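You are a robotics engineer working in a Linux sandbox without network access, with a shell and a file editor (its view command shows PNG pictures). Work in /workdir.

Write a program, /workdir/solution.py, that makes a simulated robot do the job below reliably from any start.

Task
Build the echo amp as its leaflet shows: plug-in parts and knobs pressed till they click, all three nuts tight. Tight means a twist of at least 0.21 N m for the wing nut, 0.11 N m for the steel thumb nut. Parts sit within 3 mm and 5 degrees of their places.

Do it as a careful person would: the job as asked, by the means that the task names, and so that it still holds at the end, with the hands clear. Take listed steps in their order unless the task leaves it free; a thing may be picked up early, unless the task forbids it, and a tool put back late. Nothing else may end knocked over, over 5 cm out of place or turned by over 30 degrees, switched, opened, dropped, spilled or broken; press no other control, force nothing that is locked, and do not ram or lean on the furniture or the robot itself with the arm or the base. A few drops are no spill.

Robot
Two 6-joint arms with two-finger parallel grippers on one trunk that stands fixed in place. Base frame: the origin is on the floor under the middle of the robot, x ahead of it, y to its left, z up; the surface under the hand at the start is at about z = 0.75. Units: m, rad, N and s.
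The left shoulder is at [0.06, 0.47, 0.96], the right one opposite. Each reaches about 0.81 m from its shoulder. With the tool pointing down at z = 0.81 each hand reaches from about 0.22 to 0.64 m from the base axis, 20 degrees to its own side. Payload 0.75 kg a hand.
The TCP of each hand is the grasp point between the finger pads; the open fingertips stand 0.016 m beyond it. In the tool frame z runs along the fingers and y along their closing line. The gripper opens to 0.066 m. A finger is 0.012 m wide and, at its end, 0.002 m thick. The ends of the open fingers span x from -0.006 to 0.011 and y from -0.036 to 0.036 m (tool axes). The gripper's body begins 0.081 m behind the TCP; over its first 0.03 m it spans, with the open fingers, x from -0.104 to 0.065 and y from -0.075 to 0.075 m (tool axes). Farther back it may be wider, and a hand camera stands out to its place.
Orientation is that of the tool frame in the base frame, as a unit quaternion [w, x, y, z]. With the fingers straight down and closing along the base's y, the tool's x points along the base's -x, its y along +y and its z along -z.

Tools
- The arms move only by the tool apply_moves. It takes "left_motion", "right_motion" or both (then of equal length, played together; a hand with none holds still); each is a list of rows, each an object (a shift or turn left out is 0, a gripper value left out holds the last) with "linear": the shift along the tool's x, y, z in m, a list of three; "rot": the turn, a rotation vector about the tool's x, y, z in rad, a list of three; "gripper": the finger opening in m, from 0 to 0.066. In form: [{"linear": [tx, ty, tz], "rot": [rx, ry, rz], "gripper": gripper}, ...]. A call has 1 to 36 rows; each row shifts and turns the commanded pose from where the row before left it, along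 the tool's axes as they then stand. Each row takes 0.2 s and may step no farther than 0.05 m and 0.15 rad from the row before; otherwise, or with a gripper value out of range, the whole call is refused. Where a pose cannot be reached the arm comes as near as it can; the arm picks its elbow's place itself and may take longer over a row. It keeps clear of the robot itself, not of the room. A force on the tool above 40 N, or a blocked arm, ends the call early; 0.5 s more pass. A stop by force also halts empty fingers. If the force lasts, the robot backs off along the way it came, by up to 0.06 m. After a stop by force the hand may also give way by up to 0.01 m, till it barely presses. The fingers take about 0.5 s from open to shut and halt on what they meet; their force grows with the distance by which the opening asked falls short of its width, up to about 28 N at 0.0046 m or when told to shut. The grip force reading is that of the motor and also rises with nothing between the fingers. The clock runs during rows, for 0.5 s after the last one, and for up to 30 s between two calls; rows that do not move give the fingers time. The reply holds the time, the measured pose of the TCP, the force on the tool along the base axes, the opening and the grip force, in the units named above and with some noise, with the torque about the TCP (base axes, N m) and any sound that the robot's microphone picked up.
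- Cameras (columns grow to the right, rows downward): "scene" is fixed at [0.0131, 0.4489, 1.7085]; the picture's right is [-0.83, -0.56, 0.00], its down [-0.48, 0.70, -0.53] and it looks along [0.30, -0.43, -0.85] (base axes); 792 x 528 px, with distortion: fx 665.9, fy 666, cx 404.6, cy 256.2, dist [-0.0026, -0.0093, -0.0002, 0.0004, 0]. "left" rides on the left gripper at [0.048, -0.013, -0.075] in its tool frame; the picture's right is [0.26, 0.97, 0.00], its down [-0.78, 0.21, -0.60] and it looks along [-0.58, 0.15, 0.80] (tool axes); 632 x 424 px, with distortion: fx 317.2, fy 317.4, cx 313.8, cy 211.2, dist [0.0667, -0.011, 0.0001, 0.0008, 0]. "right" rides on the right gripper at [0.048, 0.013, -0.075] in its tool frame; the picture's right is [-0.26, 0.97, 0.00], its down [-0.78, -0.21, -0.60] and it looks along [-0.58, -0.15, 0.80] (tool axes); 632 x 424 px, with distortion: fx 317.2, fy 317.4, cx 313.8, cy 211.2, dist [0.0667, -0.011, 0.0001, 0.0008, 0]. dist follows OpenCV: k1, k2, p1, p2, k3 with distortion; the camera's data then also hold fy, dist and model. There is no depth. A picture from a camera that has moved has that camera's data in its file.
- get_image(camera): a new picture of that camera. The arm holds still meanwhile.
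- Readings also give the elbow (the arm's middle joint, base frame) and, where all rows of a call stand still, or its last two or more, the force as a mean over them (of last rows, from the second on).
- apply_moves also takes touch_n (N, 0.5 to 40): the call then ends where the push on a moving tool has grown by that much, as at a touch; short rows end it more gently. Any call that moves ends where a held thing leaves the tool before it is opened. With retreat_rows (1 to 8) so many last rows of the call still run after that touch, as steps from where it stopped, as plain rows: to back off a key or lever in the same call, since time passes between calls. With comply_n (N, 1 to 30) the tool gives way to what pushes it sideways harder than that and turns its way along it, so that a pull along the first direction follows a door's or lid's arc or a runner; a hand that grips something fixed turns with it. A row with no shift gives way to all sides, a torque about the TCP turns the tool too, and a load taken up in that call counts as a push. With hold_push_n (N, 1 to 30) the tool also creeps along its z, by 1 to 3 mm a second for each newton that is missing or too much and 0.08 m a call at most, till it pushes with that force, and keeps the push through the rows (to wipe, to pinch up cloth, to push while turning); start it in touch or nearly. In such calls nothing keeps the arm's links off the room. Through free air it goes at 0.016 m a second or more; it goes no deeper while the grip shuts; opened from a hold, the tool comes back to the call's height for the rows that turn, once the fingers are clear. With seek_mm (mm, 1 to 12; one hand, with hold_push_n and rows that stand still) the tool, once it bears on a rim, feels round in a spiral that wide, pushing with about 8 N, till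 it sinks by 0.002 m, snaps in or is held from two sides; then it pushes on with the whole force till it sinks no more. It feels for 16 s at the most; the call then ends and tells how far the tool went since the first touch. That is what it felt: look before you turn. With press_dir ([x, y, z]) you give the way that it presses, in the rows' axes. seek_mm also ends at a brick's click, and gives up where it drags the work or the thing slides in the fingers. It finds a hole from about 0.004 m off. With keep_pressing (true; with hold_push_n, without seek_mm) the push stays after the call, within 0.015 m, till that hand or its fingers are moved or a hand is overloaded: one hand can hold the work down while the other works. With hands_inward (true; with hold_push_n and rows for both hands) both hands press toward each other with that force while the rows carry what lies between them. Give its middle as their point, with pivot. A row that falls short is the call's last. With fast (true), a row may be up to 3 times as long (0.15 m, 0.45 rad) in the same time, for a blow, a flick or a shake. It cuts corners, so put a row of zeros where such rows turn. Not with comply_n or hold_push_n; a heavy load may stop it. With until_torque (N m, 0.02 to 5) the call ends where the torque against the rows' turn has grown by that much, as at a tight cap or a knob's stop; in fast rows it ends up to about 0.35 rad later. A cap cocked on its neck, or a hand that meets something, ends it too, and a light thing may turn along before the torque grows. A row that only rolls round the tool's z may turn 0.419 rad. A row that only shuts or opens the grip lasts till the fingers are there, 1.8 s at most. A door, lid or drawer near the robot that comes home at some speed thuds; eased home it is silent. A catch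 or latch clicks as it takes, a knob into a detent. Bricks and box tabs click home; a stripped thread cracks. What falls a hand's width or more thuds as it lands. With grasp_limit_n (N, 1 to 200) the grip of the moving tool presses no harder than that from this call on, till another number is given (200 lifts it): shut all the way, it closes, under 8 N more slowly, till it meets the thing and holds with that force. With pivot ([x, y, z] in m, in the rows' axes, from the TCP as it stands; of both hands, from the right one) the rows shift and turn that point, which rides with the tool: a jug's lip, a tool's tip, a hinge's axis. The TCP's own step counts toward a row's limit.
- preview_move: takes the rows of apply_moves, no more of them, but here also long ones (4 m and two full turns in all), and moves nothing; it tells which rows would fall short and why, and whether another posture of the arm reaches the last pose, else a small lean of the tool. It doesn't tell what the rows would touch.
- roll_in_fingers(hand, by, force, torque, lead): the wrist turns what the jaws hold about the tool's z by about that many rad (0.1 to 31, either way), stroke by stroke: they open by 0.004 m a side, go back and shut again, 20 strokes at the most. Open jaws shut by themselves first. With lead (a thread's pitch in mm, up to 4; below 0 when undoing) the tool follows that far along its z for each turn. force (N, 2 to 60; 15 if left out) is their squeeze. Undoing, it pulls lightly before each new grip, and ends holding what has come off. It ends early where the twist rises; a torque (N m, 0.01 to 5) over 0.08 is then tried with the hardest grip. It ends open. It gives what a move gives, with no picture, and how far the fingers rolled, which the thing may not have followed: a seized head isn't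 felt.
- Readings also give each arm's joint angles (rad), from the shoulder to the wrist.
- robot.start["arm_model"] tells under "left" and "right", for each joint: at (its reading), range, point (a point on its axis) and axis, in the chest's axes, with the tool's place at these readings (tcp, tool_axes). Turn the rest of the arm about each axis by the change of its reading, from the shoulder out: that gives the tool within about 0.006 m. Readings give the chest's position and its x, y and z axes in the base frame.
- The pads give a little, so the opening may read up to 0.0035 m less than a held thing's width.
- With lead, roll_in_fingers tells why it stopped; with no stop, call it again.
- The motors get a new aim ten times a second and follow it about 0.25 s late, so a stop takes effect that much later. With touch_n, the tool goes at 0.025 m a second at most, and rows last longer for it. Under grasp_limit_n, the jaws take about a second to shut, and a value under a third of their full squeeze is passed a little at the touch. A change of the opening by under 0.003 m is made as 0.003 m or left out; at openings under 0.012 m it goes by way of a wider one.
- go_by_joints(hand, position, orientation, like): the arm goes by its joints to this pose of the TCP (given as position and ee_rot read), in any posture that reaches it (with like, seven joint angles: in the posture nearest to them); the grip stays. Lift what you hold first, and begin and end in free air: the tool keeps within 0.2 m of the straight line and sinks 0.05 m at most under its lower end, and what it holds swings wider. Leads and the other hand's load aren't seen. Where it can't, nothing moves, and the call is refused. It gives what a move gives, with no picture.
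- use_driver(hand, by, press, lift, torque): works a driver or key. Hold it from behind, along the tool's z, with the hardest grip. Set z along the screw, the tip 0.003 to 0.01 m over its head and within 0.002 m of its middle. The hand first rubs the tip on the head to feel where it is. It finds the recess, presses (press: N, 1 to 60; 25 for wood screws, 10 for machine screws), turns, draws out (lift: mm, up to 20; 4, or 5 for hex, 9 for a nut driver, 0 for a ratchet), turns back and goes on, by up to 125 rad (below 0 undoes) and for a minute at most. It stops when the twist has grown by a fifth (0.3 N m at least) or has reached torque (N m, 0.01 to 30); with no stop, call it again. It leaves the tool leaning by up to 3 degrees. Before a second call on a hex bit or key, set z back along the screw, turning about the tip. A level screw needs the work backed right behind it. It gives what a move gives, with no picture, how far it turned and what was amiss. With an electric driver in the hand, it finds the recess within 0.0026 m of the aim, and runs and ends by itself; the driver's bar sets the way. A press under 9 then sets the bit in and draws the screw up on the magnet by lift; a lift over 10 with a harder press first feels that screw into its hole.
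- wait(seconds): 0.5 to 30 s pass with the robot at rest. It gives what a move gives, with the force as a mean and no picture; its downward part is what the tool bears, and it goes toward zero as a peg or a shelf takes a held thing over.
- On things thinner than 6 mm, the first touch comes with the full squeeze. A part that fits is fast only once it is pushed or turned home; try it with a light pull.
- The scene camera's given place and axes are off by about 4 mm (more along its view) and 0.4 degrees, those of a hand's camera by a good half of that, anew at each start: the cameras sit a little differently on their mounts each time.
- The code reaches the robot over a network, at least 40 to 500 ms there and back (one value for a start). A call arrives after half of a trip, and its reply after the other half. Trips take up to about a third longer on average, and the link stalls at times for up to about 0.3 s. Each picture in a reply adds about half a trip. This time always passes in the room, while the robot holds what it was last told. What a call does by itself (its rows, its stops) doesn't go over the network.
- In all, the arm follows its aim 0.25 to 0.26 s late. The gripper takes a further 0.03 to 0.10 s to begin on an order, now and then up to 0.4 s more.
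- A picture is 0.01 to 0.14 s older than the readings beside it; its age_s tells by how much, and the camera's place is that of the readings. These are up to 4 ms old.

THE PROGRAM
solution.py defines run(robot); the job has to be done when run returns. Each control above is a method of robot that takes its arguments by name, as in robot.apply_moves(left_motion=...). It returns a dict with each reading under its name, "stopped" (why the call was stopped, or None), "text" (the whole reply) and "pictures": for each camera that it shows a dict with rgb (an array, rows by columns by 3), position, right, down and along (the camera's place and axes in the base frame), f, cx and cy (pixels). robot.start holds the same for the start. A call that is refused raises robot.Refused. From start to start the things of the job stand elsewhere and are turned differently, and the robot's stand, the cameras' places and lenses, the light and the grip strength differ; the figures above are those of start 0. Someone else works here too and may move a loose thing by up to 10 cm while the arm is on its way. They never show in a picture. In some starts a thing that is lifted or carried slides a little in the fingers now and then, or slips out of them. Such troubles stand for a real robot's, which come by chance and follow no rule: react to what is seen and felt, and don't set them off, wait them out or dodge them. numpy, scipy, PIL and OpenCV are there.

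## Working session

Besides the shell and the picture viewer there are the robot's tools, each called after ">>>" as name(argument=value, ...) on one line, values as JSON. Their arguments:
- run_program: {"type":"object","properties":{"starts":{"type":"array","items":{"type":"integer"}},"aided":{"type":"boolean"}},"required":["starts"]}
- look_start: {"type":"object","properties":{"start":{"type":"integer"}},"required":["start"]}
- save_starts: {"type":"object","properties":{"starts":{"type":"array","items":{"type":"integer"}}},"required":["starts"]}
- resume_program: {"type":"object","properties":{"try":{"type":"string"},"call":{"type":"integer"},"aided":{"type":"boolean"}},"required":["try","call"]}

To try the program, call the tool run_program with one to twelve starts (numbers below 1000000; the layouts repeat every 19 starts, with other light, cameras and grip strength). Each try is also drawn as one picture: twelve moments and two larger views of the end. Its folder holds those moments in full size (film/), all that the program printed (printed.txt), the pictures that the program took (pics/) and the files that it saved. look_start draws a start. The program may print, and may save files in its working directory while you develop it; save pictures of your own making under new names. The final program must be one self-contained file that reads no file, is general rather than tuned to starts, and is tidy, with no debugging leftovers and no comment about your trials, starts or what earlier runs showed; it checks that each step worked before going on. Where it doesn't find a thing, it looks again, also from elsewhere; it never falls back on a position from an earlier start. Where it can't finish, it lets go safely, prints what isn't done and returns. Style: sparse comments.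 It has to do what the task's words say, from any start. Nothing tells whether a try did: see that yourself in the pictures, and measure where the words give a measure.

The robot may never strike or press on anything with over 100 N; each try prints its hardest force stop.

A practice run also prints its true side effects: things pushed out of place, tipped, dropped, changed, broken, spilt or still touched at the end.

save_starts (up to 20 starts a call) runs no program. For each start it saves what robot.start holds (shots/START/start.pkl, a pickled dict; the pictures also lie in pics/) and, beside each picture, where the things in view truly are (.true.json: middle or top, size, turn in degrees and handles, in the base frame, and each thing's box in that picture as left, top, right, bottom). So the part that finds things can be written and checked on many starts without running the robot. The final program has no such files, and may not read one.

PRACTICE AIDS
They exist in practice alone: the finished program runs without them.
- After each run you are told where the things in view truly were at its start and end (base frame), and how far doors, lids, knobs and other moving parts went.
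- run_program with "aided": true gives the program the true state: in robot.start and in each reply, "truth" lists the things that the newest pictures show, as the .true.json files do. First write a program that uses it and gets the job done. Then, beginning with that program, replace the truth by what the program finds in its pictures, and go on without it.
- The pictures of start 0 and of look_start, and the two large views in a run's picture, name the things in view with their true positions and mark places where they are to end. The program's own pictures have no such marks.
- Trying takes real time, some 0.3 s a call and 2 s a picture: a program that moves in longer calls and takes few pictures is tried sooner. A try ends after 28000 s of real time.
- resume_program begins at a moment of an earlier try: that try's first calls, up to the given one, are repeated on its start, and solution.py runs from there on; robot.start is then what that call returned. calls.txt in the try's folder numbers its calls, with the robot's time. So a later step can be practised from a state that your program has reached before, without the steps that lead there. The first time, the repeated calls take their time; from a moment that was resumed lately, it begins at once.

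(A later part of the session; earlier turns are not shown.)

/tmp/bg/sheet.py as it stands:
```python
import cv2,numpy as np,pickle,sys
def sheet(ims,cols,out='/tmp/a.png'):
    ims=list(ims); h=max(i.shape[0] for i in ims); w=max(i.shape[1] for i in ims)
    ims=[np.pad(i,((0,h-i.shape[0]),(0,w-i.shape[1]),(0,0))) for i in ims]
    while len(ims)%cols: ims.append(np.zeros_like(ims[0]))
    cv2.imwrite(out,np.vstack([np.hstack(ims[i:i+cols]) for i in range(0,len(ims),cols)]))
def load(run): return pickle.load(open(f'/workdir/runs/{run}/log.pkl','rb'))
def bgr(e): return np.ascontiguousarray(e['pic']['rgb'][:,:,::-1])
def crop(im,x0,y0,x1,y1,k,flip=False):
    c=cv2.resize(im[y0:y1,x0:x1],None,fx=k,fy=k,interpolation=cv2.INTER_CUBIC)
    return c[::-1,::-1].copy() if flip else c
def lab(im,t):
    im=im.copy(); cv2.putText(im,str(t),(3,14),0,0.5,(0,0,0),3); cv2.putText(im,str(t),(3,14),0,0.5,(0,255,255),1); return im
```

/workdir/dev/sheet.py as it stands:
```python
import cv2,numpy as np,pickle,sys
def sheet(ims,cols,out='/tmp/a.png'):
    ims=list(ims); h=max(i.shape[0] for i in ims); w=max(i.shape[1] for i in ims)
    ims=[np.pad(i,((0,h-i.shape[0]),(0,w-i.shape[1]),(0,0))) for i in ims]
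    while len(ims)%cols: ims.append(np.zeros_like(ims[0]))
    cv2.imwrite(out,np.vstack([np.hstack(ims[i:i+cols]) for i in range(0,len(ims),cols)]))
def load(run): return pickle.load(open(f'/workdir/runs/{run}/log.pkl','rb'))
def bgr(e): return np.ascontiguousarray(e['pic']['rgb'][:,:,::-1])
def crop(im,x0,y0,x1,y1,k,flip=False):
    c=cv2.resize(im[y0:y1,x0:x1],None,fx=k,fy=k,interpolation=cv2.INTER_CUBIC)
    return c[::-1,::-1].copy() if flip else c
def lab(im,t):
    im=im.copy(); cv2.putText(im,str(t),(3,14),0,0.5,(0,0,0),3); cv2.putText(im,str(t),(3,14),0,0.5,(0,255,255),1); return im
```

>>> run_program(starts=[225,228,229,230,231,232,233,234,235,236,237,238], aided=true)

```text
start 225: the program ran to its end; ended at 2252 s after 1686 calls; force stops 0; side effects: none; picture: runs/066_start225/film.png
truly, at the start (base frame, m): amplifier chassis middle [0.439, -0.086, 0.786], turned 91.0 degrees; ring transformer middle [0.313, -0.043, 0.763], turned -111.0 degrees; clamp disc middle [0.317, 0.175, 0.754], turned -107.0 degrees; main board middle [0.516, -0.28, 0.764], turned -80.0 degrees; tone board middle [0.349, -0.402, 0.777], turned -89.0 degrees; amplifier hood middle [0.465, 0.14, 0.795], turned -86.0 degrees; wing nut middle [0.623, 0.191, 0.757], turned -170.0 degrees; capacitor middle [0.278, -0.155, 0.758], turned -46.0 degrees; capacitor middle [0.285, -0.36, 0.758], turned -61.0 degrees; heat sink middle [0.422, -0.425, 0.757], turned 12.0 degrees; relay middle [0.56, -0.393, 0.758], turned 52.0 degrees; blue player module middle [0.363, -0.257, 0.769], turned -102.0 degrees; red radio module middle [0.353, -0.301, 0.769], turned -102.0 degrees; flat fuse middle [0.608, -0.304, 0.753], turned 13.0 degrees; steel thumb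 nut middle [0.363, -0.57, 0.755], turned -10.0 degrees; steel thumb nut middle [0.513, -0.515, 0.755], turned -55.0 degrees
truly, at the end (base frame, m): amplifier chassis middle [0.311, 0.022, 0.786], turned 85.0 degrees; amplifier hood middle [0.312, 0.021, 0.802], turned 85.0 degrees; steel thumb nut middle [0.319, -0.067, 0.816], turned -178.0 degrees; steel thumb nut middle [0.335, 0.108, 0.816], turned 11.0 degrees; amplifier knob middle [0.355, -0.001, 0.821], turned -161.0 degrees; amplifier knob middle [0.361, 0.075, 0.821], turned 117.0 degrees; amplifier knob middle [0.351, -0.039, 0.821], turned 114.0 degrees; amplifier knob middle [0.358, 0.037, 0.821], turned -154.0 degrees; short white lead middle [0.313, -0.635, 0.752]; short white lead middle [0.395, -0.635, 0.752]; module holder middle [0.353, -0.302, 0.754], turned -102.0 degrees; narrow board rest middle [0.433, -0.298, 0.755], turned -90.0 degrees; short white lead middle [0.477, -0.635, 0.752]; narrow white plug middle [0.334, -0.721, 0.753], turned 93.0 degrees; wide white plug middle [0.292, -0.721, 0.754], turned -90.0 degrees; wide white plug middle [0.374, -0.721, 0.754], turned -90.0 degrees

undone 0 wall 33 cpu 147

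start 228: the program ran to its end; ended at 2384 s after 1961 calls; force stops 1, the hardest at 40 N; side effects: none; picture: runs/066_start228/film.png
truly, at the start (base frame, m): amplifier chassis middle [0.466, -0.03, 0.786], turned -88.0 degrees; ring transformer middle [0.346, 0.15, 0.763], turned -51.0 degrees; clamp disc middle [0.307, -0.032, 0.754], turned -39.0 degrees; main board middle [0.513, -0.228, 0.764], turned -90.0 degrees; tone board middle [0.512, -0.314, 0.772], turned 0.0 degrees; amplifier hood middle [0.488, 0.214, 0.795], turned 89.0 degrees; wing nut middle [0.394, 0.392, 0.757], turned -120.0 degrees; capacitor middle [0.454, -0.504, 0.758], turned 93.0 degrees; capacitor middle [0.373, -0.202, 0.758], turned 28.0 degrees; heat sink middle [0.578, -0.266, 0.757], turned -21.0 degrees; relay middle [0.313, -0.348, 0.758], turned 6.0 degrees; blue player module middle [0.311, -0.207, 0.769], turned -108.0 degrees; red radio module middle [0.297, -0.25, 0.769], turned -108.0 degrees; flat fuse middle [0.597, -0.384, 0.753], turned 28.0 degrees; steel thumb nut middle [0.325, -0.513, 0.755], turned -107.0 degrees; steel thumb nut middle [0.387, -0.346, 0.755], turned -18.0 degrees
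truly, at the end (base frame, m): amplifier chassis middle [0.32, 0.001, 0.786], turned -90.0 degrees; amplifier hood middle [0.321, 0.001, 0.802], turned -90.0 degrees; steel thumb nut middle [0.304, 0.089, 0.816], turned 105.0 degrees; amplifier knob middle [0.274, 0.02, 0.821], turned -25.0 degrees; amplifier knob middle [0.273, 0.058, 0.821], turned -96.0 degrees; amplifier knob middle [0.274, -0.018, 0.821], turned -63.0 degrees; short white lead middle [0.313, -0.585, 0.752]; short white lead middle [0.395, -0.585, 0.752]; short white lead middle [0.477, -0.585, 0.752]; narrow white plug middle [0.334, -0.671, 0.753], turned 93.0 degrees; wide white plug middle [0.374, -0.672, 0.754], turned -90.0 degrees; narrow white plug middle [0.416, -0.671, 0.753], turned 93.0 degrees; module holder middle [0.295, -0.252, 0.754], turned -109.0 degrees; wide white plug middle [0.456, -0.672, 0.754], turned -90.0 degrees; narrow board rest middle [0.433, -0.248, 0.755], turned -90.0 degrees; short black lead middle [0.559, -0.584, 0.752]
#1610 v199 s20 no way to bring the knob to its place [lift:2173 < fetch:2194 < insert:2256 < f]
#1754 v208 s20 no free way for the arm [route:1272 < steer:1887 < travel:1877 < ]
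#1823 v209 s20 the knob is not in its socket [push_home:2294 < fill:2456 < work:2484]
#1889 v209 s20 no knob is in sight [pick:2439 < fill:2447 < work:2484]
#1954 v209 s20 no knob is in sight [pick:2439 < fill:2447 < work:2484]
undone 1 wall 35 cpu 190

start 229: the program ran to its end; ended at 2392 s after 1723 calls; force stops 0; side effects: none; picture: runs/066_start229/film.png
truly, at the start (base frame, m): amplifier chassis middle [0.47, 0.07, 0.786], turned -94.0 degrees; ring transformer middle [0.318, 0.172, 0.763], turned 83.0 degrees; clamp disc middle [0.32, 0.277, 0.754], turned 170.0 degrees; main board middle [0.489, -0.134, 0.764], turned -92.0 degrees; tone board middle [0.402, -0.305, 0.772], turned -1.0 degrees; amplifier hood middle [0.47, 0.344, 0.795], turned -95.0 degrees; wing nut middle [0.282, 0.361, 0.757], turned 53.0 degrees; capacitor middle [0.503, -0.407, 0.758], turned -17.0 degrees; capacitor middle [0.415, -0.365, 0.758], turned 134.0 degrees; heat sink middle [0.313, -0.241, 0.757], turned 54.0 degrees; relay middle [0.59, -0.277, 0.758], turned 67.0 degrees; blue player module middle [0.367, -0.086, 0.769], turned -91.0 degrees; red radio module middle [0.366, -0.131, 0.769], turned -91.0 degrees; flat fuse middle [0.62, -0.206, 0.753], turned 120.0 degrees; steel thumb nut middle [0.284, -0.419, 0.755], turned 71.0 degrees; steel thumb nut middle [0.318, 0.031, 0.755], turned 78.0 degrees
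truly, at the end (base frame, m): amplifier chassis middle [0.329, 0.062, 0.786], turned -91.0 degrees; amplifier hood middle [0.328, 0.063, 0.802], turned -91.0 degrees; steel thumb nut middle [0.311, -0.025, 0.816], turned -91.0 degrees; steel thumb nut middle [0.314, 0.151, 0.816], turned 126.0 degrees; amplifier knob middle [0.283, 0.083, 0.821], turned 179.0 degrees; amplifier knob middle [0.284, 0.12, 0.821], turned 46.0 degrees; amplifier knob middle [0.281, 0.007, 0.821], turned 88.0 degrees; amplifier knob middle [0.282, 0.045, 0.821], turned -7.0 degrees; short white lead middle [0.313, -0.485, 0.752]; short white lead middle [0.395, -0.485, 0.752]; narrow white plug middle [0.334, -0.571, 0.753], turned 93.0 degrees; wide white plug middle [0.374, -0.571, 0.754], turned -90.0 degrees; wide white plug middle [0.292, -0.571, 0.754], turned -90.0 degrees; narrow white plug middle [0.416, -0.571, 0.753], turned 93.0 degrees; short white lead middle [0.477, -0.485, 0.752]; wide white plug middle [0.456, -0.571, 0.754], turned -90.0 degrees
#1008 v127 s14 the hood is not where it was [lose:1614 < check:1947 < take:1950 < lif]
undone 0 wall 34 cpu 163

start 230: the program ran to its end; ended at 2616 s after 1866 calls; force stops 0; side effects: none; picture: runs/066_start230/film.png
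truly, at the start (base frame, m): amplifier chassis middle [0.477, 0.076, 0.786], turned -91.0 degrees; ring transformer middle [0.308, 0.159, 0.763], turned 76.0 degrees; clamp disc middle [0.375, 0.258, 0.754], turned -113.0 degrees; main board middle [0.491, -0.127, 0.764], turned -86.0 degrees; tone board middle [0.326, -0.288, 0.772], turned 88.0 degrees; amplifier hood middle [0.445, 0.42, 0.795], turned 94.0 degrees; wing nut middle [0.465, 0.25, 0.757], turned 121.0 degrees; capacitor middle [0.559, -0.266, 0.758], turned -174.0 degrees; capacitor middle [0.285, -0.352, 0.758], turned 50.0 degrees; heat sink middle [0.432, -0.284, 0.757], turned -163.0 degrees; relay middle [0.544, -0.333, 0.758], turned 80.0 degrees; blue player module middle [0.295, -0.086, 0.769], turned -86.0 degrees; red radio module middle [0.299, -0.131, 0.769], turned -86.0 degrees; flat fuse middle [0.311, 0.031, 0.753], turned -166.0 degrees; steel thumb nut middle [0.35, -0.403, 0.755], turned -132.0 degrees; steel thumb nut middle [0.662, -0.366, 0.755], turned 173.0 degrees
truly, at the end (base frame, m): amplifier chassis middle [0.316, 0.053, 0.786], turned -88.0 degrees; amplifier hood middle [0.316, 0.053, 0.802], turned -88.0 degrees; steel thumb nut middle [0.303, -0.036, 0.816], turned 85.0 degrees; steel thumb nut middle [0.296, 0.14, 0.816], turned -39.0 degrees; amplifier knob middle [0.272, -0.006, 0.821], turned 89.0 degrees; amplifier knob middle [0.271, 0.032, 0.821], turned -1.0 degrees; amplifier knob middle [0.268, 0.108, 0.821], turned -70.0 degrees; amplifier knob middle [0.269, 0.07, 0.821], turned -61.0 degrees; short white lead middle [0.313, -0.485, 0.752]; short white lead middle [0.395, -0.485, 0.752]; narrow white plug middle [0.334, -0.571, 0.753], turned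 93.0 degrees; wide white plug middle [0.374, -0.571, 0.754], turned -90.0 degrees; narrow white plug middle [0.416, -0.571, 0.753], turned 93.0 degrees; short white lead middle [0.477, -0.485, 0.752]; wide white plug middle [0.456, -0.571, 0.754], turned -90.0 degrees; narrow white plug middle [0.498, -0.571, 0.753], turned 93.0 degrees
#144 v12 s0 the chassis is not where it was left [haul:2057 < make_room:2430 < work:2482]
#253 v18 s2 the ring transformer is not where it was [lose:1614 < check:1947 < take:1950 < lif]
undone 0 wall 35 cpu 156

start 231: the program ran to its end; ended at 1119 s after 802 calls; force stops 0; side effects: none; picture: runs/066_start231/film.png
truly, at the start (base frame, m): amplifier chassis middle [0.527, 0.0, 0.786], turned -90.0 degrees; ring transformer middle [0.377, 0.013, 0.763], turned -146.0 degrees; clamp disc middle [0.354, 0.256, 0.754], turned 36.0 degrees; main board middle [0.563, -0.178, 0.764], turned -90.0 degrees; tone board middle [0.418, -0.391, 0.772], turned 99.0 degrees; amplifier hood middle [0.524, 0.23, 0.795], turned -90.0 degrees; wing nut middle [0.44, 0.427, 0.757], turned -153.0 degrees; capacitor middle [0.388, -0.098, 0.758], turned -142.0 degrees; capacitor middle [0.475, -0.279, 0.758], turned -126.0 degrees; heat sink middle [0.509, -0.35, 0.757], turned 110.0 degrees; relay middle [0.572, -0.277, 0.758], turned 102.0 degrees; blue player module middle [0.395, -0.185, 0.769], turned -107.0 degrees; red radio module middle [0.382, -0.228, 0.769], turned -107.0 degrees; flat fuse middle [0.681, -0.227, 0.753], turned 171.0 degrees; steel thumb nut middle [0.638, -0.433, 0.755], turned 168.0 degrees; steel thumb nut middle [0.637, -0.254, 0.755], turned 65.0 degrees
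truly, at the end (base frame, m): amplifier chassis middle [0.363, 0.011, 0.786], turned -90.0 degrees; ring transformer middle [0.393, 0.072, 0.77], turned 159.0 degrees; clamp disc middle [0.392, 0.072, 0.787], turned 79.0 degrees; main board middle [0.393, -0.022, 0.77], turned -90.0 degrees; tone board middle [0.317, 0.011, 0.802], turned -90.0 degrees; amplifier hood middle [0.524, 0.23, 0.795], turned -90.0 degrees; wing nut middle [0.392, 0.073, 0.798], turned -164.0 degrees; capacitor middle [0.324, -0.167, 0.758], turned 179.0 degrees; capacitor middle [0.475, -0.279, 0.758], turned -126.0 degrees; heat sink middle [0.509, -0.35, 0.757], turned 110.0 degrees; relay middle [0.572, -0.277, 0.758], turned 102.0 degrees; blue player module middle [0.395, -0.185, 0.769], turned -107.0 degrees; red radio module middle [0.382, -0.228, 0.769], turned -107.0 degrees; flat fuse middle [0.705, -0.206, 0.753], turned -142.0 degrees; steel thumb nut middle [0.638, -0.433, 0.755], turned 168.0 degrees; steel thumb nut middle [0.637, -0.254, 0.755], turned 65.0 degrees
#516 v55 s7 the grip missed the fuse [take:1962 < lift:2181 < fetch:2194 < ins]
#588 v57 s7 no way to bring the fuse to its place [lift:2173 < fetch:2194 < insert:2256 < f]
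#657 v59 s7 no way to bring the fuse to its place [lift:2173 < fetch:2194 < insert:2256 < f]
#726 v61 s7 no way to bring the fuse to its place [lift:2173 < fetch:2194 < insert:2256 < f]
#795 v63 s7 no way to bring the fuse to its place [lift:2173 < fetch:2194 < insert:2256 < f]
undone 14 wall 20 cpu 150

start 232: the program ran to its end; ended at 2736 s after 1768 calls; force stops 0; side effects: none; picture: runs/066_start232/film.png
truly, at the start (base frame, m): amplifier chassis middle [0.442, -0.03, 0.786], turned -88.0 degrees; ring transformer middle [0.339, 0.162, 0.763], turned -15.0 degrees; clamp disc middle [0.31, 0.283, 0.754], turned 98.0 degrees; main board middle [0.524, -0.254, 0.764], turned -86.0 degrees; tone board middle [0.591, -0.453, 0.772], turned 98.0 degrees; amplifier hood middle [0.459, 0.225, 0.795], turned -91.0 degrees; wing nut middle [0.584, 0.219, 0.757], turned 106.0 degrees; capacitor middle [0.323, -0.131, 0.758], turned 48.0 degrees; capacitor middle [0.598, -0.287, 0.758], turned 45.0 degrees; heat sink middle [0.437, -0.39, 0.757], turned -167.0 degrees; relay middle [0.329, -0.223, 0.758], turned 87.0 degrees; blue player module middle [0.388, -0.224, 0.769], turned -92.0 degrees; red radio module middle [0.386, -0.269, 0.769], turned -92.0 degrees; flat fuse middle [0.319, -0.36, 0.753], turned -77.0 degrees; steel thumb nut middle [0.54, -0.111, 0.755], turned -130.0 degrees; steel thumb nut middle [0.549, -0.488, 0.755], turned 160.0 degrees
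truly, at the end (base frame, m): amplifier chassis middle [0.313, 0.024, 0.786], turned -82.0 degrees; amplifier hood middle [0.312, 0.023, 0.802], turned -82.0 degrees; steel thumb nut middle [0.285, 0.108, 0.816], turned -149.0 degrees; steel thumb nut middle [0.309, -0.066, 0.816], turned 7.0 degrees; amplifier knob middle [0.264, 0.036, 0.821], turned -30.0 degrees; amplifier knob middle [0.274, -0.039, 0.821], turned -64.0 degrees; amplifier knob middle [0.269, -0.001, 0.821], turned -86.0 degrees; amplifier knob middle [0.259, 0.074, 0.821], turned 31.0 degrees; short white lead middle [0.313, -0.585, 0.752]; short white lead middle [0.395, -0.585, 0.752]; short white lead middle [0.477, -0.585, 0.752]; narrow white plug middle [0.334, -0.671, 0.753], turned 93.0 degrees; wide white plug middle [0.374, -0.672, 0.754], turned -90.0 degrees; narrow white plug middle [0.416, -0.671, 0.753], turned 93.0 degrees; module holder middle [0.383, -0.269, 0.754], turned -92.0 degrees; wide white plug middle [0.456, -0.672, 0.754], turned -90.0 degrees
#1005 v122 s14 the hood is not where it was [lose:1614 < check:1947 < take:1950 < lif]
undone 0 wall 36 cpu 167

start 233: the program ran to its end; ended at 2677 s after 1649 calls; force stops 0; side effects: none; picture: runs/066_start233/film.png
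truly, at the start (base frame, m): amplifier chassis middle [0.453, 0.072, 0.786], turned -90.0 degrees; ring transformer middle [0.33, 0.153, 0.763], turned -103.0 degrees; clamp disc middle [0.351, 0.318, 0.754], turned -145.0 degrees; main board middle [0.525, -0.117, 0.764], turned -91.0 degrees; tone board middle [0.529, -0.234, 0.772], turned 170.0 degrees; amplifier hood middle [0.473, 0.327, 0.795], turned -90.0 degrees; wing nut middle [0.549, 0.142, 0.757], turned 84.0 degrees; capacitor middle [0.29, -0.153, 0.758], turned -123.0 degrees; capacitor middle [0.474, -0.306, 0.758], turned -31.0 degrees; heat sink middle [0.306, -0.33, 0.757], turned 77.0 degrees; relay middle [0.542, -0.334, 0.758], turned -122.0 degrees; blue player module middle [0.357, -0.093, 0.769], turned -78.0 degrees; red radio module middle [0.367, -0.137, 0.769], turned -78.0 degrees; flat fuse middle [0.297, -0.107, 0.753], turned 132.0 degrees; steel thumb nut middle [0.377, -0.336, 0.755], turned 119.0 degrees; steel thumb nut middle [0.274, -0.193, 0.755], turned 27.0 degrees
truly, at the end (base frame, m): amplifier chassis middle [0.307, 0.054, 0.786], turned -90.0 degrees; amplifier hood middle [0.307, 0.054, 0.802], turned -90.0 degrees; steel thumb nut middle [0.291, -0.034, 0.816], turned -25.0 degrees; steel thumb nut middle [0.291, 0.142, 0.816], turned -87.0 degrees; amplifier knob middle [0.261, 0.112, 0.821], turned -23.0 degrees; amplifier knob middle [0.262, -0.002, 0.821], turned -162.0 degrees; amplifier knob middle [0.261, 0.036, 0.821], turned -74.0 degrees; amplifier knob middle [0.261, 0.074, 0.821], turned 60.0 degrees; short white lead middle [0.313, -0.485, 0.752]; short white lead middle [0.395, -0.485, 0.752]; narrow white plug middle [0.334, -0.571, 0.753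], turned 93.0 degrees; wide white plug middle [0.292, -0.572, 0.754], turned -90.0 degrees; wide white plug middle [0.374, -0.572, 0.754], turned -90.0 degrees; narrow white plug middle [0.416, -0.571, 0.753], turned 93.0 degrees; short white lead middle [0.477, -0.485, 0.752]; wide white plug middle [0.456, -0.572, 0.754], turned -90.0 degrees
#688 v78 s9 the capacitor is not where it was [lose:1614 < check:1947 < take:1950 < lif]
undone 0 wall 35 cpu 146

start 234: the program ran to its end; ended at 2208 s after 1710 calls; force stops 0; side effects: none; picture: runs/066_start234/film.png
truly, at the start (base frame, m): amplifier chassis middle [0.504, -0.016, 0.786], turned -99.0 degrees; ring transformer middle [0.36, 0.205, 0.763], turned -21.0 degrees; clamp disc middle [0.489, 0.401, 0.754], turned -152.0 degrees; main board middle [0.556, -0.227, 0.764], turned -94.0 degrees; tone board middle [0.369, -0.483, 0.775], turned 94.0 degrees; amplifier hood middle [0.533, 0.239, 0.795], turned -91.0 degrees; wing nut middle [0.416, 0.334, 0.757], turned 25.0 degrees; capacitor middle [0.552, -0.429, 0.758], turned -139.0 degrees; capacitor middle [0.498, -0.348, 0.758], turned -6.0 degrees; heat sink middle [0.677, -0.468, 0.757], turned -121.0 degrees; relay middle [0.435, -0.444, 0.758], turned -157.0 degrees; blue player module middle [0.366, -0.234, 0.769], turned -64.0 degrees; red radio module middle [0.386, -0.274, 0.769], turned -64.0 degrees; flat fuse middle [0.33, -0.404, 0.753], turned -6.0 degrees; steel thumb nut middle [0.488, -0.171, 0.755], turned 86.0 degrees; steel thumb nut middle [0.386, -0.369, 0.755], turned -94.0 degrees
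truly, at the end (base frame, m): amplifier chassis middle [0.357, -0.01, 0.786], turned -93.0 degrees; amplifier hood middle [0.357, -0.01, 0.802], turned -94.0 degrees; steel thumb nut middle [0.346, 0.079, 0.816], turned 163.0 degrees; steel thumb nut middle [0.336, -0.097, 0.816], turned 117.0 degrees; amplifier knob middle [0.312, 0.012, 0.821], turned -118.0 degrees; amplifier knob middle [0.314, 0.05, 0.821], turned -63.0 degrees; amplifier knob middle [0.31, -0.026, 0.821], turned -105.0 degrees; amplifier knob middle [0.307, -0.064, 0.821], turned 23.0 degrees; short white lead middle [0.363, -0.585, 0.752]; short white lead middle [0.445, -0.585, 0.752]; wide white plug middle [0.342, -0.671, 0.754], turned -90.0 degrees; narrow white plug middle [0.384, -0.671, 0.753], turned 93.0 degrees; wide white plug middle [0.424, -0.671, 0.754], turned -90.0 degrees; module holder middle [0.382, -0.277, 0.754], turned -63.0 degrees; short white lead middle [0.527, -0.585, 0.752]; narrow white plug middle [0.466, -0.671, 0.753], turned 93.0 degrees

undone 0 wall 32 cpu 132

start 235: the program ran to its end; ended at 2078 s after 1569 calls; force stops 0; side effects: none; picture: runs/066_start235/film.png
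truly, at the start (base frame, m): amplifier chassis middle [0.518, 0.074, 0.786], turned -97.0 degrees; ring transformer middle [0.369, 0.096, 0.763], turned 37.0 degrees; clamp disc middle [0.351, 0.293, 0.754], turned -75.0 degrees; main board middle [0.547, -0.133, 0.764], turned -84.0 degrees; tone board middle [0.402, -0.305, 0.775], turned -64.0 degrees; amplifier hood middle [0.499, 0.351, 0.795], turned -105.0 degrees; wing nut middle [0.367, 0.515, 0.757], turned -127.0 degrees; capacitor middle [0.571, -0.406, 0.758], turned -89.0 degrees; capacitor middle [0.553, -0.286, 0.758], turned 56.0 degrees; heat sink middle [0.666, -0.349, 0.757], turned -10.0 degrees; relay middle [0.608, -0.36, 0.758], turned 32.0 degrees; blue player module middle [0.393, -0.135, 0.769], turned -86.0 degrees; red radio module middle [0.396, -0.18, 0.769], turned -86.0 degrees; flat fuse middle [0.695, -0.258, 0.753], turned 141.0 degrees; steel thumb nut middle [0.446, -0.094, 0.755], turned 135.0 degrees; steel thumb nut middle [0.664, -0.196, 0.755], turned -121.0 degrees
truly, at the end (base frame, m): amplifier chassis middle [0.365, 0.018, 0.786], turned -92.0 degrees; amplifier hood middle [0.365, 0.017, 0.802], turned -92.0 degrees; steel thumb nut middle [0.345, -0.07, 0.816], turned -26.0 degrees; steel thumb nut middle [0.352, 0.106, 0.816], turned -176.0 degrees; amplifier knob middle [0.318, 0.001, 0.821], turned -63.0 degrees; amplifier knob middle [0.319, 0.039, 0.821], turned 19.0 degrees; amplifier knob middle [0.316, -0.037, 0.821], turned -165.0 degrees; amplifier knob middle [0.321, 0.077, 0.821], turned -102.0 degrees; short white lead middle [0.363, -0.485, 0.752]; wide white plug middle [0.342, -0.572, 0.754], turned -90.0 degrees; narrow white plug middle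 [0.384, -0.571, 0.753], turned 93.0 degrees; short white lead middle [0.445, -0.485, 0.752]; wide white plug middle [0.424, -0.572, 0.754], turned -90.0 degrees; narrow white plug middle [0.466, -0.571, 0.753], turned 93.0 degrees; wide white plug middle [0.506, -0.572, 0.754], turned -90.0 degrees; short white lead middle [0.527, -0.485, 0.752]

undone 0 wall 31 cpu 123

start 236: the program ran to its end; ended at 2135 s after 1482 calls; force stops 0; side effects: none; picture: runs/066_start236/film.png
truly, at the start (base frame, m): amplifier chassis middle [0.463, 0.06, 0.786], turned -88.0 degrees; ring transformer middle [0.308, 0.196, 0.763], turned -31.0 degrees; clamp disc middle [0.302, 0.328, 0.754], turned -61.0 degrees; main board middle [0.489, -0.137, 0.764], turned -89.0 degrees; tone board middle [0.61, -0.268, 0.772], turned 113.0 degrees; amplifier hood middle [0.483, 0.333, 0.795], turned -90.0 degrees; wing nut middle [0.376, 0.361, 0.757], turned 14.0 degrees; capacitor middle [0.325, -0.363, 0.758], turned 49.0 degrees; capacitor middle [0.378, -0.299, 0.758], turned -107.0 degrees; heat sink middle [0.395, -0.38, 0.757], turned 96.0 degrees; relay middle [0.485, -0.244, 0.758], turned -154.0 degrees; blue player module middle [0.342, -0.133, 0.769], turned -101.0 degrees; red radio module middle [0.333, -0.177, 0.769], turned -101.0 degrees; flat fuse middle [0.529, -0.256, 0.753], turned -120.0 degrees; steel thumb nut middle [0.407, -0.076, 0.755], turned 117.0 degrees; steel thumb nut middle [0.526, -0.326, 0.755], turned 55.0 degrees
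truly, at the end (base frame, m): amplifier chassis middle [0.314, 0.015, 0.786], turned -88.0 degrees; amplifier hood middle [0.314, 0.015, 0.802], turned -88.0 degrees; steel thumb nut middle [0.295, 0.103, 0.816], turned 33.0 degrees; steel thumb nut middle [0.302, -0.073, 0.816], turned -89.0 degrees; amplifier knob middle [0.269, -0.005, 0.821], turned 14.0 degrees; amplifier knob middle [0.27, -0.043, 0.821], turned 10.0 degrees; amplifier knob middle [0.266, 0.071, 0.821], turned -90.0 degrees; amplifier knob middle [0.267, 0.033, 0.821], turned -13.0 degrees; short white lead middle [0.313, -0.485, 0.752]; short white lead middle [0.395, -0.485, 0.752]; narrow white plug middle [0.334, -0.571, 0.753], turned 93.0 degrees; wide white plug middle [0.292, -0.571, 0.754], turned -90.0 degrees; wide white plug middle [0.374, -0.571, 0.754], turned -90.0 degrees; narrow white plug middle [0.416, -0.571, 0.753], turned 93.0 degrees; short white lead middle [0.477, -0.485, 0.752]; wide white plug middle [0.456, -0.571, 0.754], turned -90.0 degrees

undone 0 wall 31 cpu 131

start 237: the program ran to its end; ended at 2358 s after 1598 calls; force stops 0; side effects: none; picture: runs/066_start237/film.png
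truly, at the start (base frame, m): amplifier chassis middle [0.478, 0.045, 0.786], turned -87.0 degrees; ring transformer middle [0.336, 0.19, 0.763], turned -171.0 degrees; clamp disc middle [0.312, 0.301, 0.754], turned -58.0 degrees; main board middle [0.532, -0.214, 0.764], turned -89.0 degrees; tone board middle [0.432, -0.158, 0.783], turned 87.0 degrees; amplifier hood middle [0.478, 0.319, 0.795], turned -86.0 degrees; wing nut middle [0.361, 0.078, 0.757], turned 25.0 degrees; capacitor middle [0.278, -0.278, 0.758], turned 40.0 degrees; capacitor middle [0.383, -0.327, 0.758], turned -173.0 degrees; heat sink middle [0.472, -0.312, 0.757], turned -172.0 degrees; relay middle [0.641, -0.319, 0.758], turned -98.0 degrees; blue player module middle [0.367, -0.081, 0.769], turned -89.0 degrees; red radio module middle [0.368, -0.126, 0.769], turned -89.0 degrees; flat fuse middle [0.315, -0.218, 0.753], turned 115.0 degrees; steel thumb nut middle [0.477, -0.229, 0.755], turned 175.0 degrees; steel thumb nut middle [0.463, -0.145, 0.755], turned 84.0 degrees
truly, at the end (base frame, m): amplifier chassis middle [0.32, 0.068, 0.786], turned -82.0 degrees; amplifier hood middle [0.321, 0.067, 0.802], turned -82.0 degrees; steel thumb nut middle [0.317, -0.021, 0.816], turned 24.0 degrees; steel thumb nut middle [0.292, 0.153, 0.816], turned 27.0 degrees; amplifier knob middle [0.266, 0.118, 0.821], turned 99.0 degrees; amplifier knob middle [0.277, 0.043, 0.821], turned 121.0 degrees; amplifier knob middle [0.282, 0.005, 0.821], turned -168.0 degrees; amplifier knob middle [0.272, 0.081, 0.821], turned -41.0 degrees; short white lead middle [0.313, -0.535, 0.752]; short white lead middle [0.395, -0.535, 0.752]; narrow white plug middle [0.334, -0.621, 0.753],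 turned 93.0 degrees; wide white plug middle [0.292, -0.622, 0.754], turned -90.0 degrees; wide white plug middle [0.374, -0.622, 0.754], turned -90.0 degrees; short white lead middle [0.477, -0.535, 0.752]; narrow white plug middle [0.416, -0.621, 0.753], turned 93.0 degrees; wide white plug middle [0.456, -0.622, 0.754], turned -90.0 degrees

undone 0 wall 32 cpu 133

start 238: the program ran to its end; ended at 2500 s after 1927 calls; force stops 0; side effects: none; picture: runs/066_start238/film.png
truly, at the start (base frame, m): amplifier chassis middle [0.447, 0.032, 0.786], turned -80.0 degrees; ring transformer middle [0.311, 0.087, 0.763], turned 99.0 degrees; clamp disc middle [0.59, 0.309, 0.754], turned 168.0 degrees; main board middle [0.501, -0.203, 0.764], turned -92.0 degrees; tone board middle [0.58, -0.314, 0.772], turned -7.0 degrees; amplifier hood middle [0.44, 0.267, 0.795], turned -87.0 degrees; wing nut middle [0.303, 0.178, 0.757], turned -149.0 degrees; capacitor middle [0.543, -0.363, 0.758], turned -84.0 degrees; capacitor middle [0.628, -0.433, 0.758], turned 117.0 degrees; heat sink middle [0.462, -0.331, 0.757], turned 156.0 degrees; relay middle [0.325, -0.398, 0.758], turned 126.0 degrees; blue player module middle [0.357, -0.15, 0.769], turned -76.0 degrees; red radio module middle [0.368, -0.193, 0.769], turned -76.0 degrees; flat fuse middle [0.285, -0.066, 0.753], turned -26.0 degrees; steel thumb nut middle [0.404, -0.341, 0.755], turned 81.0 degrees; steel thumb nut middle [0.273, -0.243, 0.755], turned -88.0 degrees
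truly, at the end (base frame, m): amplifier chassis middle [0.336, 0.023, 0.786], turned -74.0 degrees; amplifier hood middle [0.336, 0.023, 0.802], turned -74.0 degrees; steel thumb nut middle [0.346, -0.066, 0.816], turned -76.0 degrees; steel thumb nut middle [0.296, 0.103, 0.816], turned -124.0 degrees; amplifier knob middle [0.287, 0.028, 0.821], turned -24.0 degrees; amplifier knob middle [0.276, 0.065, 0.821], turned -172.0 degrees; amplifier knob middle [0.298, -0.008, 0.821], turned 119.0 degrees; amplifier knob middle [0.308, -0.045, 0.821], turned 164.0 degrees; short white lead middle [0.313, -0.535, 0.752]; short white lead middle [0.395, -0.535, 0.752]; narrow white plug middle [0.334, -0.621, 0.753], turned 93.0 degrees; wide white plug middle [0.374, -0.622, 0.754], turned -90.0 degrees; short white lead middle [0.477, -0.535, 0.752]; narrow white plug middle [0.416, -0.621, 0.753], turned 93.0 degrees; wide white plug middle [0.456, -0.622, 0.754], turned -90.0 degrees; narrow white plug middle [0.498, -0.621, 0.753], turned 93.0 degrees
#203 v18 s3 stopped in row 6 (left hand): the held thing left the t [call:1031 < follow:1049 < steer:1891 < t]
#562 v53 s6 stopped in row 6 (right hand): the held thing left the  [call:1031 < follow:1049 < steer:1891 < t]
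#629 v53 s6 no way to bring the main board to its place [lift:2173 < fetch:2194 < insert:2256 < f]
undone 0 wall 35 cpu 205
```

```bash
cd /workdir/dev; head -1 ../runs/066_start228/log.txt; sed -n '/===== 19/,$p' ../runs/066_start228/log.txt | cut -c1-220; grep -n "PLAN knob\|berth" ../runs/066_start228/log.txt | cut -c1-200
```

```text
|hood 1.55* 0.37 0.31|main 1.31* 0.19 0.15|tone 1.24* 0.17 0.16|ring 1.34* 0.17 0.08|heat 1.47* 0.69 0.62|clam 1.40* 0.66 0.59|blue 1.07* 0.47 0.40|red  1.11* 0.41 0.35|rela 1.48* 0.51 0.25|capa 1.31* 1.19* 0.78 0.48|fuse 1.64* 0.20 0.20|knob 1.52* 1.49* 1.34* 1.16* 0.81 0.69|wing 1.25* 0.85 0.78|thum 1.36* 1.18* 0.83 0.67
===== 19 knob
PLAN knob left grip 0 19 tilt 0 at [316. 243. 750.] stop None 0.0
  v195 l|knob 0.91/94 1.6 0.4
  v196 l|hood 0.94/149 0.3 0.1|chass 1.00/23 0.2 0.0|tone  NO 0.88/14 0.0 0.0|knob 0.95/103 0.0 0.0|knob 0.93/98 0.1 0.1
  v197 l|hood 0.84/103 0.1 0.0|knob 0.94/114 0.2 0.0|knob 0.89/93 0.1 0.1
   enter 0 1 [ 0.2  14.29] [0.51 7.47] [0. 0. 0.] [ 1.4 -2.2  4.1]
   press 7 [  4.9 -12.2  14.5] -1.6 
   press 10 [  5.6 -12.2  16.8] -2.1 
    #1606 go t=1899.0  ['heard: snap']
   press 13 [  4.6 -10.9  18.7] -3.1 heard: snap
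   seat [ 0.25 -2.66]
  v198 l|hood 0.93/184 0.3 0.1|chass 0.96/25 0.2 0.1|tone  0.71/17 0.0 0.0|thumb 0.76/44 0.1 0.0|knob 0.94/105 0.1 0.0|knob 0.91/112 0.4 0.1
   left True [ 0.39 -0.01]
SAVED s20_0 call 1610 t 1901.7
===== 20 knob

FAIL Failed('no way to bring the knob to its place') lift:2173 < fetch:2194 < insert:2256 < fill:2452 < work:2484
SAVED f1 call 1610 t 1901.7
Setback: no way to bring the knob to its place.
SAVED s20_1 call 1676 t 1985.7
===== 20 knob
PLAN knob left grip 7 19 tilt 32 at [604. 212. 750.] stop (array([440., 200., 750.]), 0) 5.8
  v199 l|knob 0.92/89 1.8 0.5
  v200 l|knob 0.93/90 0.3 0.1
  v201 l|knob 1.00/104 1.9 0.2
PLAN knob left grip 0 19 tilt 0 at [442. 200. 750.] stop None 0.4
  v202 l|knob 0.95/104 0.9 0.3
  v203 l|hood 0.95/86 0.4 0.0|thumb 0.80/47 0.1 0.0|knob 0.85/78 0.3 0.0|knob 0.94/104 0.3 0.0
  v204 l|hood 1.00/87 0.2 0.0|thumb 0.74/37 0.1 0.0|knob 0.85/70 0.2 0.0|knob 0.96/106 0.2 0.0
   enter 0 1 [ 0.52 13.83] [ 0.77 10.22] [0. 0. 0.] [-2.3  8.4 13.2]
  v205 l|hood 1.00/86 0.3 0.0|thumb 0.71/34 0.1 0.0|knob 0.82/69 0.1 0.0|knob 0.95/104 0.2 0.0
   enter 1 1 [ 0.33 14.84] [ 0.89 10.52] [0. 0. 0.] [ 1.8 -6.9 17.2]
  v206 l|hood 0.99/86 0.0 0.0|thumb 0.80/40 0.0 0.0|knob 0.83/68 0.1 0.0|knob 0.92/103 0.2 0.0
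   enter 2 1 [ 0.31 13.7 ] [ 0.75 10.59] [0. 0. 0.] [ 1.5 -5.5 17.5]
   press 7 [  5.  -10.   20.8] -2.6 
   press 7 [ 4.8 -9.3 28.8] -1.8 
    #1749 go t=2072.0 stopped (left hand): the force on the tool passed its limit at 40 N (the readings are from []
   seat [ 2.19 -3.67]
  v207 l|hood 1.00/107 0.3 0.2|thumb 0.71/34 0.1 0.0|knob 0.82/79 0.1 0.0|knob NO 0.04/8 0.0 0.0
   left False [0. 0.]

FAIL Failed('no free way for the arm') route:1272 < steer:1887 < travel:1877 < push_home:2291 < fill:2456 < work:2484
SAVED f2 call 1754 t 2076.1
Setback: no free way for the arm.
SAVED s20_2 call 1820 t 2170.2
===== 20 knob
  v208 r|hood 0.87/76 0.2 0.0|thumb 0.92/48 0.3 0.0|knob NO 0.06/10 0.0 0.0

FAIL Failed('the knob is not in its socket') push_home:2294 < fill:2456 < work:2484
SAVED f3 call 1823 t 2173.8
Setback: the knob is not in its socket.
|knob 0.84 0.79 0.75 0.66 0.56 0.53 0.46 0.44 0.41|knob 0.84 0.79 0.75 0.66 0.56 0.53 0.46 0.44 0.41   unconfirmed knob [False]
SAVED s20_3 call 1889 t 2272.8
===== 20 knob

FAIL Failed('no knob is in sight') pick:2439 < fill:2447 < work:2484
SAVED f4 call 1889 t 2272.8
Setback: no knob is in sight.
|knob 0.81 0.72 0.70 0.64 0.64 0.59 0.52 0.51 0.39|knob 0.81 0.72 0.70 0.64 0.64 0.59 0.52 0.51 0.39   unconfirmed knob [False, False]
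SAVED s20_4 call 1954 t 2375.2
===== 20 knob

FAIL Failed('no knob is in sight') pick:2439 < fill:2447 < work:2484
SAVED f5 call 1954 t 2375.2
Setback: no knob is in sight.
3:   berth [-140.   30.    0.] 7.0 ['clamp disc']
21:   berth [0. 0. 0.] 6.4 []
384:PLAN knob left grip 0 19 tilt 0 at [516. 399. 750.] stop None 0.0
396:PLAN knob left grip 0 19 tilt 0 at [518. 351. 750.] stop None 0.0
408:PLAN knob left grip 0 19 tilt 0 at [316. 243. 750.] stop None 0.0
428:PLAN knob left grip 7 19 tilt 32 at [604. 212. 750.] stop (array([440., 200., 750.]), 0) 5.8
432:PLAN knob left grip 0 19 tilt 0 at [442. 200. 750.] stop None 0.4
```

```bash
cd /workdir/dev; sed -n '/===== 7/,$p' ../runs/066_start231/log.txt | cut -c1-220 | head -40; sed -n '/^class Pinch/,$p' src/p2_parts.py
```

```text
===== 7 fuse
  v54 r top fuse [-0.21] 0.94
PLAN fuse right grip 100 25.37996256892433 tilt 32 at [ 675. -234.  752.] stop (array([ 392., -388.,  752.]), 90) 26.3
   tight fuse [-0.4  0.1  0.4]

FAIL Failed('the grip missed the fuse') take:1962 < lift:2181 < fetch:2194 < insert:2256 < fill:2452 < work:2484
SAVED f1 call 516 t 681.9
Setback: the grip missed the fuse.
   unconfirmed fuse [False, False, False, False]
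|fuse 1.15*SAVED s7_1 call 584 t 781.9
===== 7 fuse
  v55 r top fuse [-0.02] 0.96
  v56 r top fuse [ 0.02 -0.26] 0.90

FAIL Failed('no way to bring the fuse to its place') lift:2173 < fetch:2194 < insert:2256 < fill:2452 < work:2484
SAVED f2 call 588 t 792.4
Setback: no way to bring the fuse to its place.
|fuse 0.97*SAVED s7_2 call 653 t 888.6
===== 7 fuse
  v57 r top fuse [-0.06] 0.95
  v58 r top fuse [ 0.06 -0.18] 0.89

FAIL Failed('no way to bring the fuse to its place') lift:2173 < fetch:2194 < insert:2256 < fill:2452 < work:2484
SAVED f3 call 657 t 899.3
Setback: no way to bring the fuse to its place.
|fuse 1.13* 0.26SAVED s7_3 call 722 t 996.2
===== 7 fuse
  v59 r top fuse [-0.05] 0.92
  v60 r top fuse [ 0.05 -0.23] 0.97

FAIL Failed('no way to bring the fuse to its place') lift:2173 < fetch:2194 < insert:2256 < fill:2452 < work:2484
SAVED f4 call 726 t 1006.5
Setback: no way to bring the fuse to its place.
|fuse 1.13*SAVED s7_4 call 791 t 1098.3
===== 7 fuse
  v61 r top fuse [0.01] 0.94
  v62 r top fuse [-0.01 -0.22] 0.97

FAIL Failed('no way to bring the fuse to its place') lift:2173 < fetch:2194 < insert:2256 < fill:2452 < work:2484
SAVED f5 call 795 t 1108.9
```

```bash
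cd /workdir/dev; grep -n "Pinch\|^class\|^def " src/p2_parts.py | head -40; sed -n '/^LEANS/,$p' src/p2_parts.py | cut -c1-200; python3 show.py 066_start228 f 196 197 203 204 206 207
```

```text
32:def chassis_shape():
53:def main_shape():
65:def tone_shape():
77:def hood_shape():
91:def ring_shape():
100:def disc_shape():
108:def wing_shape():
117:def nut_shape():
124:def knob_shape():
132:def cap_shape():
140:def relay_shape():
146:def fuse_shape():
154:def sink_shape():
162:def module_shape(colour, chip):
170:def rack_shape():
181:def finger_shape(side, margin):
201:Pinch = namedtuple("Pinch", "point heading width fine cant slack floor", defaults=(0, 0, 9, None))
205:class Kind:
229:            self.add(self.rests[1], Pinch(shape.middle, 90, length, 1), leans=LEANS[:1 if turns > 2 else None])
231:                self.add(self.rests[1], Pinch(shape.middle, heading, np.hypot(width, length), MAKESHIFT))
266:CHASSIS = Kind("chassis", chassis_shape(), 1, [Pinch((0, -46, 22), 0, 8), Pinch((0, -46, 22), 90, 24, 1.5)])
267:RING = Kind("ring transformer", ring_shape(), 24, [Pinch((0, 0, 13), 0, 56)], falls=[(X, 90)], teeter=34, weight=2.0)
268:DISC = Kind("clamp disc", disc_shape(), 24, [Pinch((0, 0, 7.8), 0, 16)])
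269:WING = Kind("wing nut", wing_shape(), 2, [Pinch((0, 0, 8), 90, 13), Pinch((0, 0, 9), 0, 32, 2)]
270:            + [Pinch((0, 0, 8), 90 + off, 13.5, MAKESHIFT + (off / 30) ** 2) for off in (-42, -25, 25, 42)]
271:            + [Pinch((0, 0, 9), off, 31.5, MAKESHIFT + 1) for off in (-17, 17)],
273:TONE = Kind("tone board", tone_shape(), 1, [Pinch((x, 0, 9.5), 90, 13.5, slack=5, floor=4.3) for x in (-19, 19)]
274:            + [Pinch((x, -1.5, 9.5), 0, 13.5, abs(x) / 19, slack=4.5, floor=4.3) for x, _ in SHAFTS]
275:            + [Pinch((x, 0, 22), 0, 6, MAKESHIFT + (x / 30) ** 2, floor=15) for x, _ in SHAFTS],
277:MAIN = Kind("main board", main_shape(), 1, [Pinch((14, 0, 2.5), 90, 56), Pinch((14, 0.5, 6), 90, 54, 1.5, floor=1.4),
278:                                            Pinch((-12, -0.5, 7.6), 0, 11.5, 3, slack=5, floor=2.3)]
279:            + [Pinch((14, 0, -0.4), 90, 56, 0.5, cant) for cant in (-8, 8)], perch=11.0)
280:CAP = Kind("capacitor", cap_shape(), 24, [Pinch((0, 0, 17), 0, 16)], lies=True,
282:RELAY = Kind("relay", relay_shape(), 2, [Pinch((0, 0, 12), 0, 15), Pinch((0, 0, 12), 90, 19)]
283:             + [Pinch((0, 0, 10), heading, 24, MAKESHIFT) for heading in (-51, 51)], falls=[(X, 90), (Y, 90)])
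284:FUSE = Kind("fuse", fuse_shape(), 2, [Pinch((0, 0, 12), 0, 19), Pinch((0, 0, 12), 90, 5)], lies=True,
286:SINK = Kind("heat sink", sink_shape(), 2, [Pinch((0, 0, 21), 0, 40), Pinch((0, 0, 24), 90, 14)], lies=True)
287:MODULE_PINCHES = [Pinch((0, 0, 22), 0, 5), Pinch((0, 0, 24), 90, 24)]
291:HOOD = Kind("hood", hood_shape(), 1, [Pinch((0, 6, 83), 90, 9)], weight=2.5)
292:NUT = Kind("thumb nut", nut_shape(), 24, [Pinch((0, 0, 6.5), 0, 14)], falls=[(X, 90)], ahead=1.0)
LEANS = (0, 8, -8, 16, -16, 24, -24, 32, -32, 40, -40, 48, -48)


Pinch = namedtuple("Pinch", "point heading width fine cant slack floor", defaults=(0, 0, 9, None))
Grip = namedtuple("Grip", "T width fine slack")


class Kind:
    """A sort of part.

    It stands on a perch or, if it lies, may lie on its side; falls are the axes and angles by which it can end up tipped.
    Let go at the teeter angle, it rights itself. The badge holds silver points of its top, and plain points.
    """

    def __init__(self, name, shape, turns, pinches, lies=False, falls=(), teeter=0, weight=0, ahead=3, perch=0, badge=None):
        self.name, self.shape, self.lies, self.weight = name, shape, lies, weight
        self.ahead, self.perch, self.badge = ahead, perch, badge
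        self.turns, self.flip = spin(np.arange(turns) * 2 * np.pi / turns), self.tipped(X, 180)
        self.rests = [np.eye(4)] + [self.tipped(*fall) for fall in [(X, 90)] * lies + list(falls)]
        self.teeters = [self.tipped(X, angle) for angle in (-teeter, teeter) if teeter]
        self.usual = raised(self.poses(self.rests[:1 + lies]), perch)
        self.grips = []
        for pinch in pinches:
            self.add(self.rests[0], pinch, (0, 180)[:1 + turns % 2], LEANS[:9 if lies else None])
            if len(self.rests) > 1 and turns > 1 and pinch.fine < MAKESHIFT:
                self.add(self.flip, pinch, (0,), LEANS[:5])
            for rest in self.rests[1:]:
                if tilt_of(rest) < 2.5 and abs((rest @ spin(pinch.heading * DEG))[Z, X]) < 0.1:
                    self.add(rest, pinch)
        if lies:
            width, _, length = shape.high - shape.low
            self.add(self.rests[1], Pinch(shape.middle, 90, length, 1), leans=LEANS[:1 if turns > 2 else None])
            for heading in np.arctan2(length, width) / DEG * np.array([-1, 1]):
                self.add(self.rests[1], Pinch(shape.middle, heading, np.hypot(width, length), MAKESHIFT))
        self.tools, self.widths, self.fines, _ = (np.array(column) for column in zip(*self.grips))

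    def tipped(self, axis, angle):
        R = about(axis, angle * DEG)
        return pose(-(np.vstack(self.shape.hulls) @ R[Z]).min() * UP, R)

    def add(self, rest, pinch, flips=(0, 180), leans=LEANS):
        """Adds grips whose fingertips stay above the part's floor and the table."""
        outline = [(-2, 0, TIP), (8, 0, TIP), (-7, 0, 1), (11, 0, 1)]
        for flip, lean in itertools.product(flips, leans):
            R = about(Z, (pinch.heading + flip - 90) * DEG) @ DOWN @ about(X, pinch.cant * DEG) @ about(Y, lean * DEG)
            from_below = R[:, Z] @ rest[:3, Z] > 0.1
            point = apply(self.flip, pinch.point) if from_below else pinch.point
            T = pose(apply(rest, point) - R @ (self.ahead, 0, PINCH[Z]), R)
            if pinch.floor and from_below:
                continue
            if pinch.floor:
                T = shifted(T, max(pinch.floor - apply(inverse(rest) @ T, outline)[:, Z].min(), 0) * rest[:3, Z])
            T = raised(T, max(0.8 - self.perch * (rest is self.rests[0]) - apply(T, outline)[:, Z].min(), 0))
            self.grips.append(Grip(inverse(rest) @ T, pinch.width, pinch.fine, pinch.slack))

    def poses(self, rests):
        """The distinct ways to turn the part in these rests, with its middle over the origin."""
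        poses = np.concatenate([YAWS[:24 // len(self.turns) if abs(rest[Z, Z]) > 0.9 else 24] @ rest for rest in rests])
        return shifted(poses, poses[:, :3, :3] @ self.shape.middle * (-1, -1, 0))

    def resting(self, T):
        """The nearest pose in which the part rests."""
        rest = max(self.rests, key=lambda rest: rest[Z, :3] @ T[Z, :3])
        level = TABLE_Z + self.perch * (rest is self.rests[0] and T[Z, 3] > TABLE_Z + self.perch / 2 - 1)
        rest = spin(yaw_of(T @ inverse(rest))) @ rest
        return shifted(rest, (*(apply(T, self.shape.middle) - apply(rest, self.shape.middle))[:2], level))


CHASSIS = Kind("chassis", chassis_shape(), 1, [Pinch((0, -46, 22), 0, 8), Pinch((0, -46, 22), 90, 24, 1.5)])
RING = Kind("ring transformer", ring_shape(), 24, [Pinch((0, 0, 13), 0, 56)], falls=[(X, 90)], teeter=34, weight=2.0)
DISC = Kind("clamp disc", disc_shape(), 24, [Pinch((0, 0, 7.8), 0, 16)])
WING = Kind("wing nut", wing_shape(), 2, [Pinch((0, 0, 8), 90, 13), Pinch((0, 0, 9), 0, 32, 2)]
            + [Pinch((0, 0, 8), 90 + off, 13.5, MAKESHIFT + (off / 30) ** 2) for off in (-42, -25, 25, 42)]
            + [Pinch((0, 0, 9), off, 31.5, MAKESHIFT + 1) for off in (-17, 17)],
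            falls=[(X, 90)], ahead=1.0)
TONE = Kind("tone board", tone_shape(), 1, [Pinch((x, 0, 9.5), 90, 13.5, slack=5, floor=4.3) for x in (-19, 19)]
            + [Pinch((x, -1.5, 9.5), 0, 13.5, abs(x) / 19, slack=4.5, floor=4.3) for x, _ in SHAFTS]
            + [Pinch((x, 0, 22), 0, 6, MAKESHIFT + (x / 30) ** 2, floor=15) for x, _ in SHAFTS],
            falls=[(X, -103), (X, 103)], teeter=39, perch=1.0)
MAIN = Kind("main board", main_shape(), 1, [Pinch((14, 0, 2.5), 90, 56), Pinch((14, 0.5, 6), 90, 54, 1.5, floor=1.4),
                                            Pinch((-12, -0.5, 7.6), 0, 11.5, 3, slack=5, floor=2.3)]
            + [Pinch((14, 0, -0.4), 90, 56, 0.5, cant) for cant in (-8, 8)], perch=11.0)
CAP = Kind("capacitor", cap_shape(), 24, [Pinch((0, 0, 17), 0, 16)], lies=True,
           badge=([(x, y, 26) for x in (-2, 2) for y in (-2, 2)], [(x, 7, z) for x in (-3, 3) for z in (6, 20)]))
RELAY = Kind("relay", relay_shape(), 2, [Pinch((0, 0, 12), 0, 15), Pinch((0, 0, 12), 90, 19)]
             + [Pinch((0, 0, 10), heading, 24, MAKESHIFT) for heading in (-51, 51)], falls=[(X, 90), (Y, 90)])
FUSE = Kind("fuse", fuse_shape(), 2, [Pinch((0, 0, 12), 0, 19), Pinch((0, 0, 12), 90, 5)], lies=True,
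            badge=([(x, 0, 17) for x in (-5.6, -4.4, 4.4, 5.6)], [(x, 0, 17) for x in (-1.5, -0.5, 0.5, 1.5)]))
SINK = Kind("heat sink", sink_shape(), 2, [Pinch((0, 0, 21), 0, 40), Pinch((0, 0, 24), 90, 14)], lies=True)
MODULE_PINCHES = [Pinch((0, 0, 22), 0, 5), Pinch((0, 0, 24), 90, 24)]
BLUE_MODULE = Kind("blue module", module_shape(BLUE, BLACK), 2, MODULE_PINCHES, falls=[(Y, 92)], perch=4.0)
RED_MODULE = Kind("red module", module_shape(RED, SILVER), 2, MODULE_PINCHES, falls=[(Y, 92)], perch=4.0)
RACK = rack_shape()
HOOD = Kind("hood", hood_shape(), 1, [Pinch((0, 6, 83), 90, 9)], weight=2.5)
NUT = Kind("thumb nut", nut_shape(), 24, [Pinch((0, 0, 6.5), 0, 14)], falls=[(X, 90)], ahead=1.0)
KNOB = Kind("knob", knob_shape(), 24, [Pinch((0, 0, 9), 0, 19)], falls=[(X, 90), (X, 180)],
            badge=([(x, y, 16) for x in (-3, 3) for y in (-3, 3)], [(x, 8.5, z) for x in (-4, 4) for z in (4, 11)]))
# In the order in which they are looked for.
KIT = {HOOD: 1, MAIN: 1, TONE: 1, RING: 1, SINK: 1, DISC: 1, BLUE_MODULE: 1, RED_MODULE: 1, RELAY: 1, CAP: 2, FUSE: 1,
       KNOB: 4, WING: 1, NUT: 2}
```

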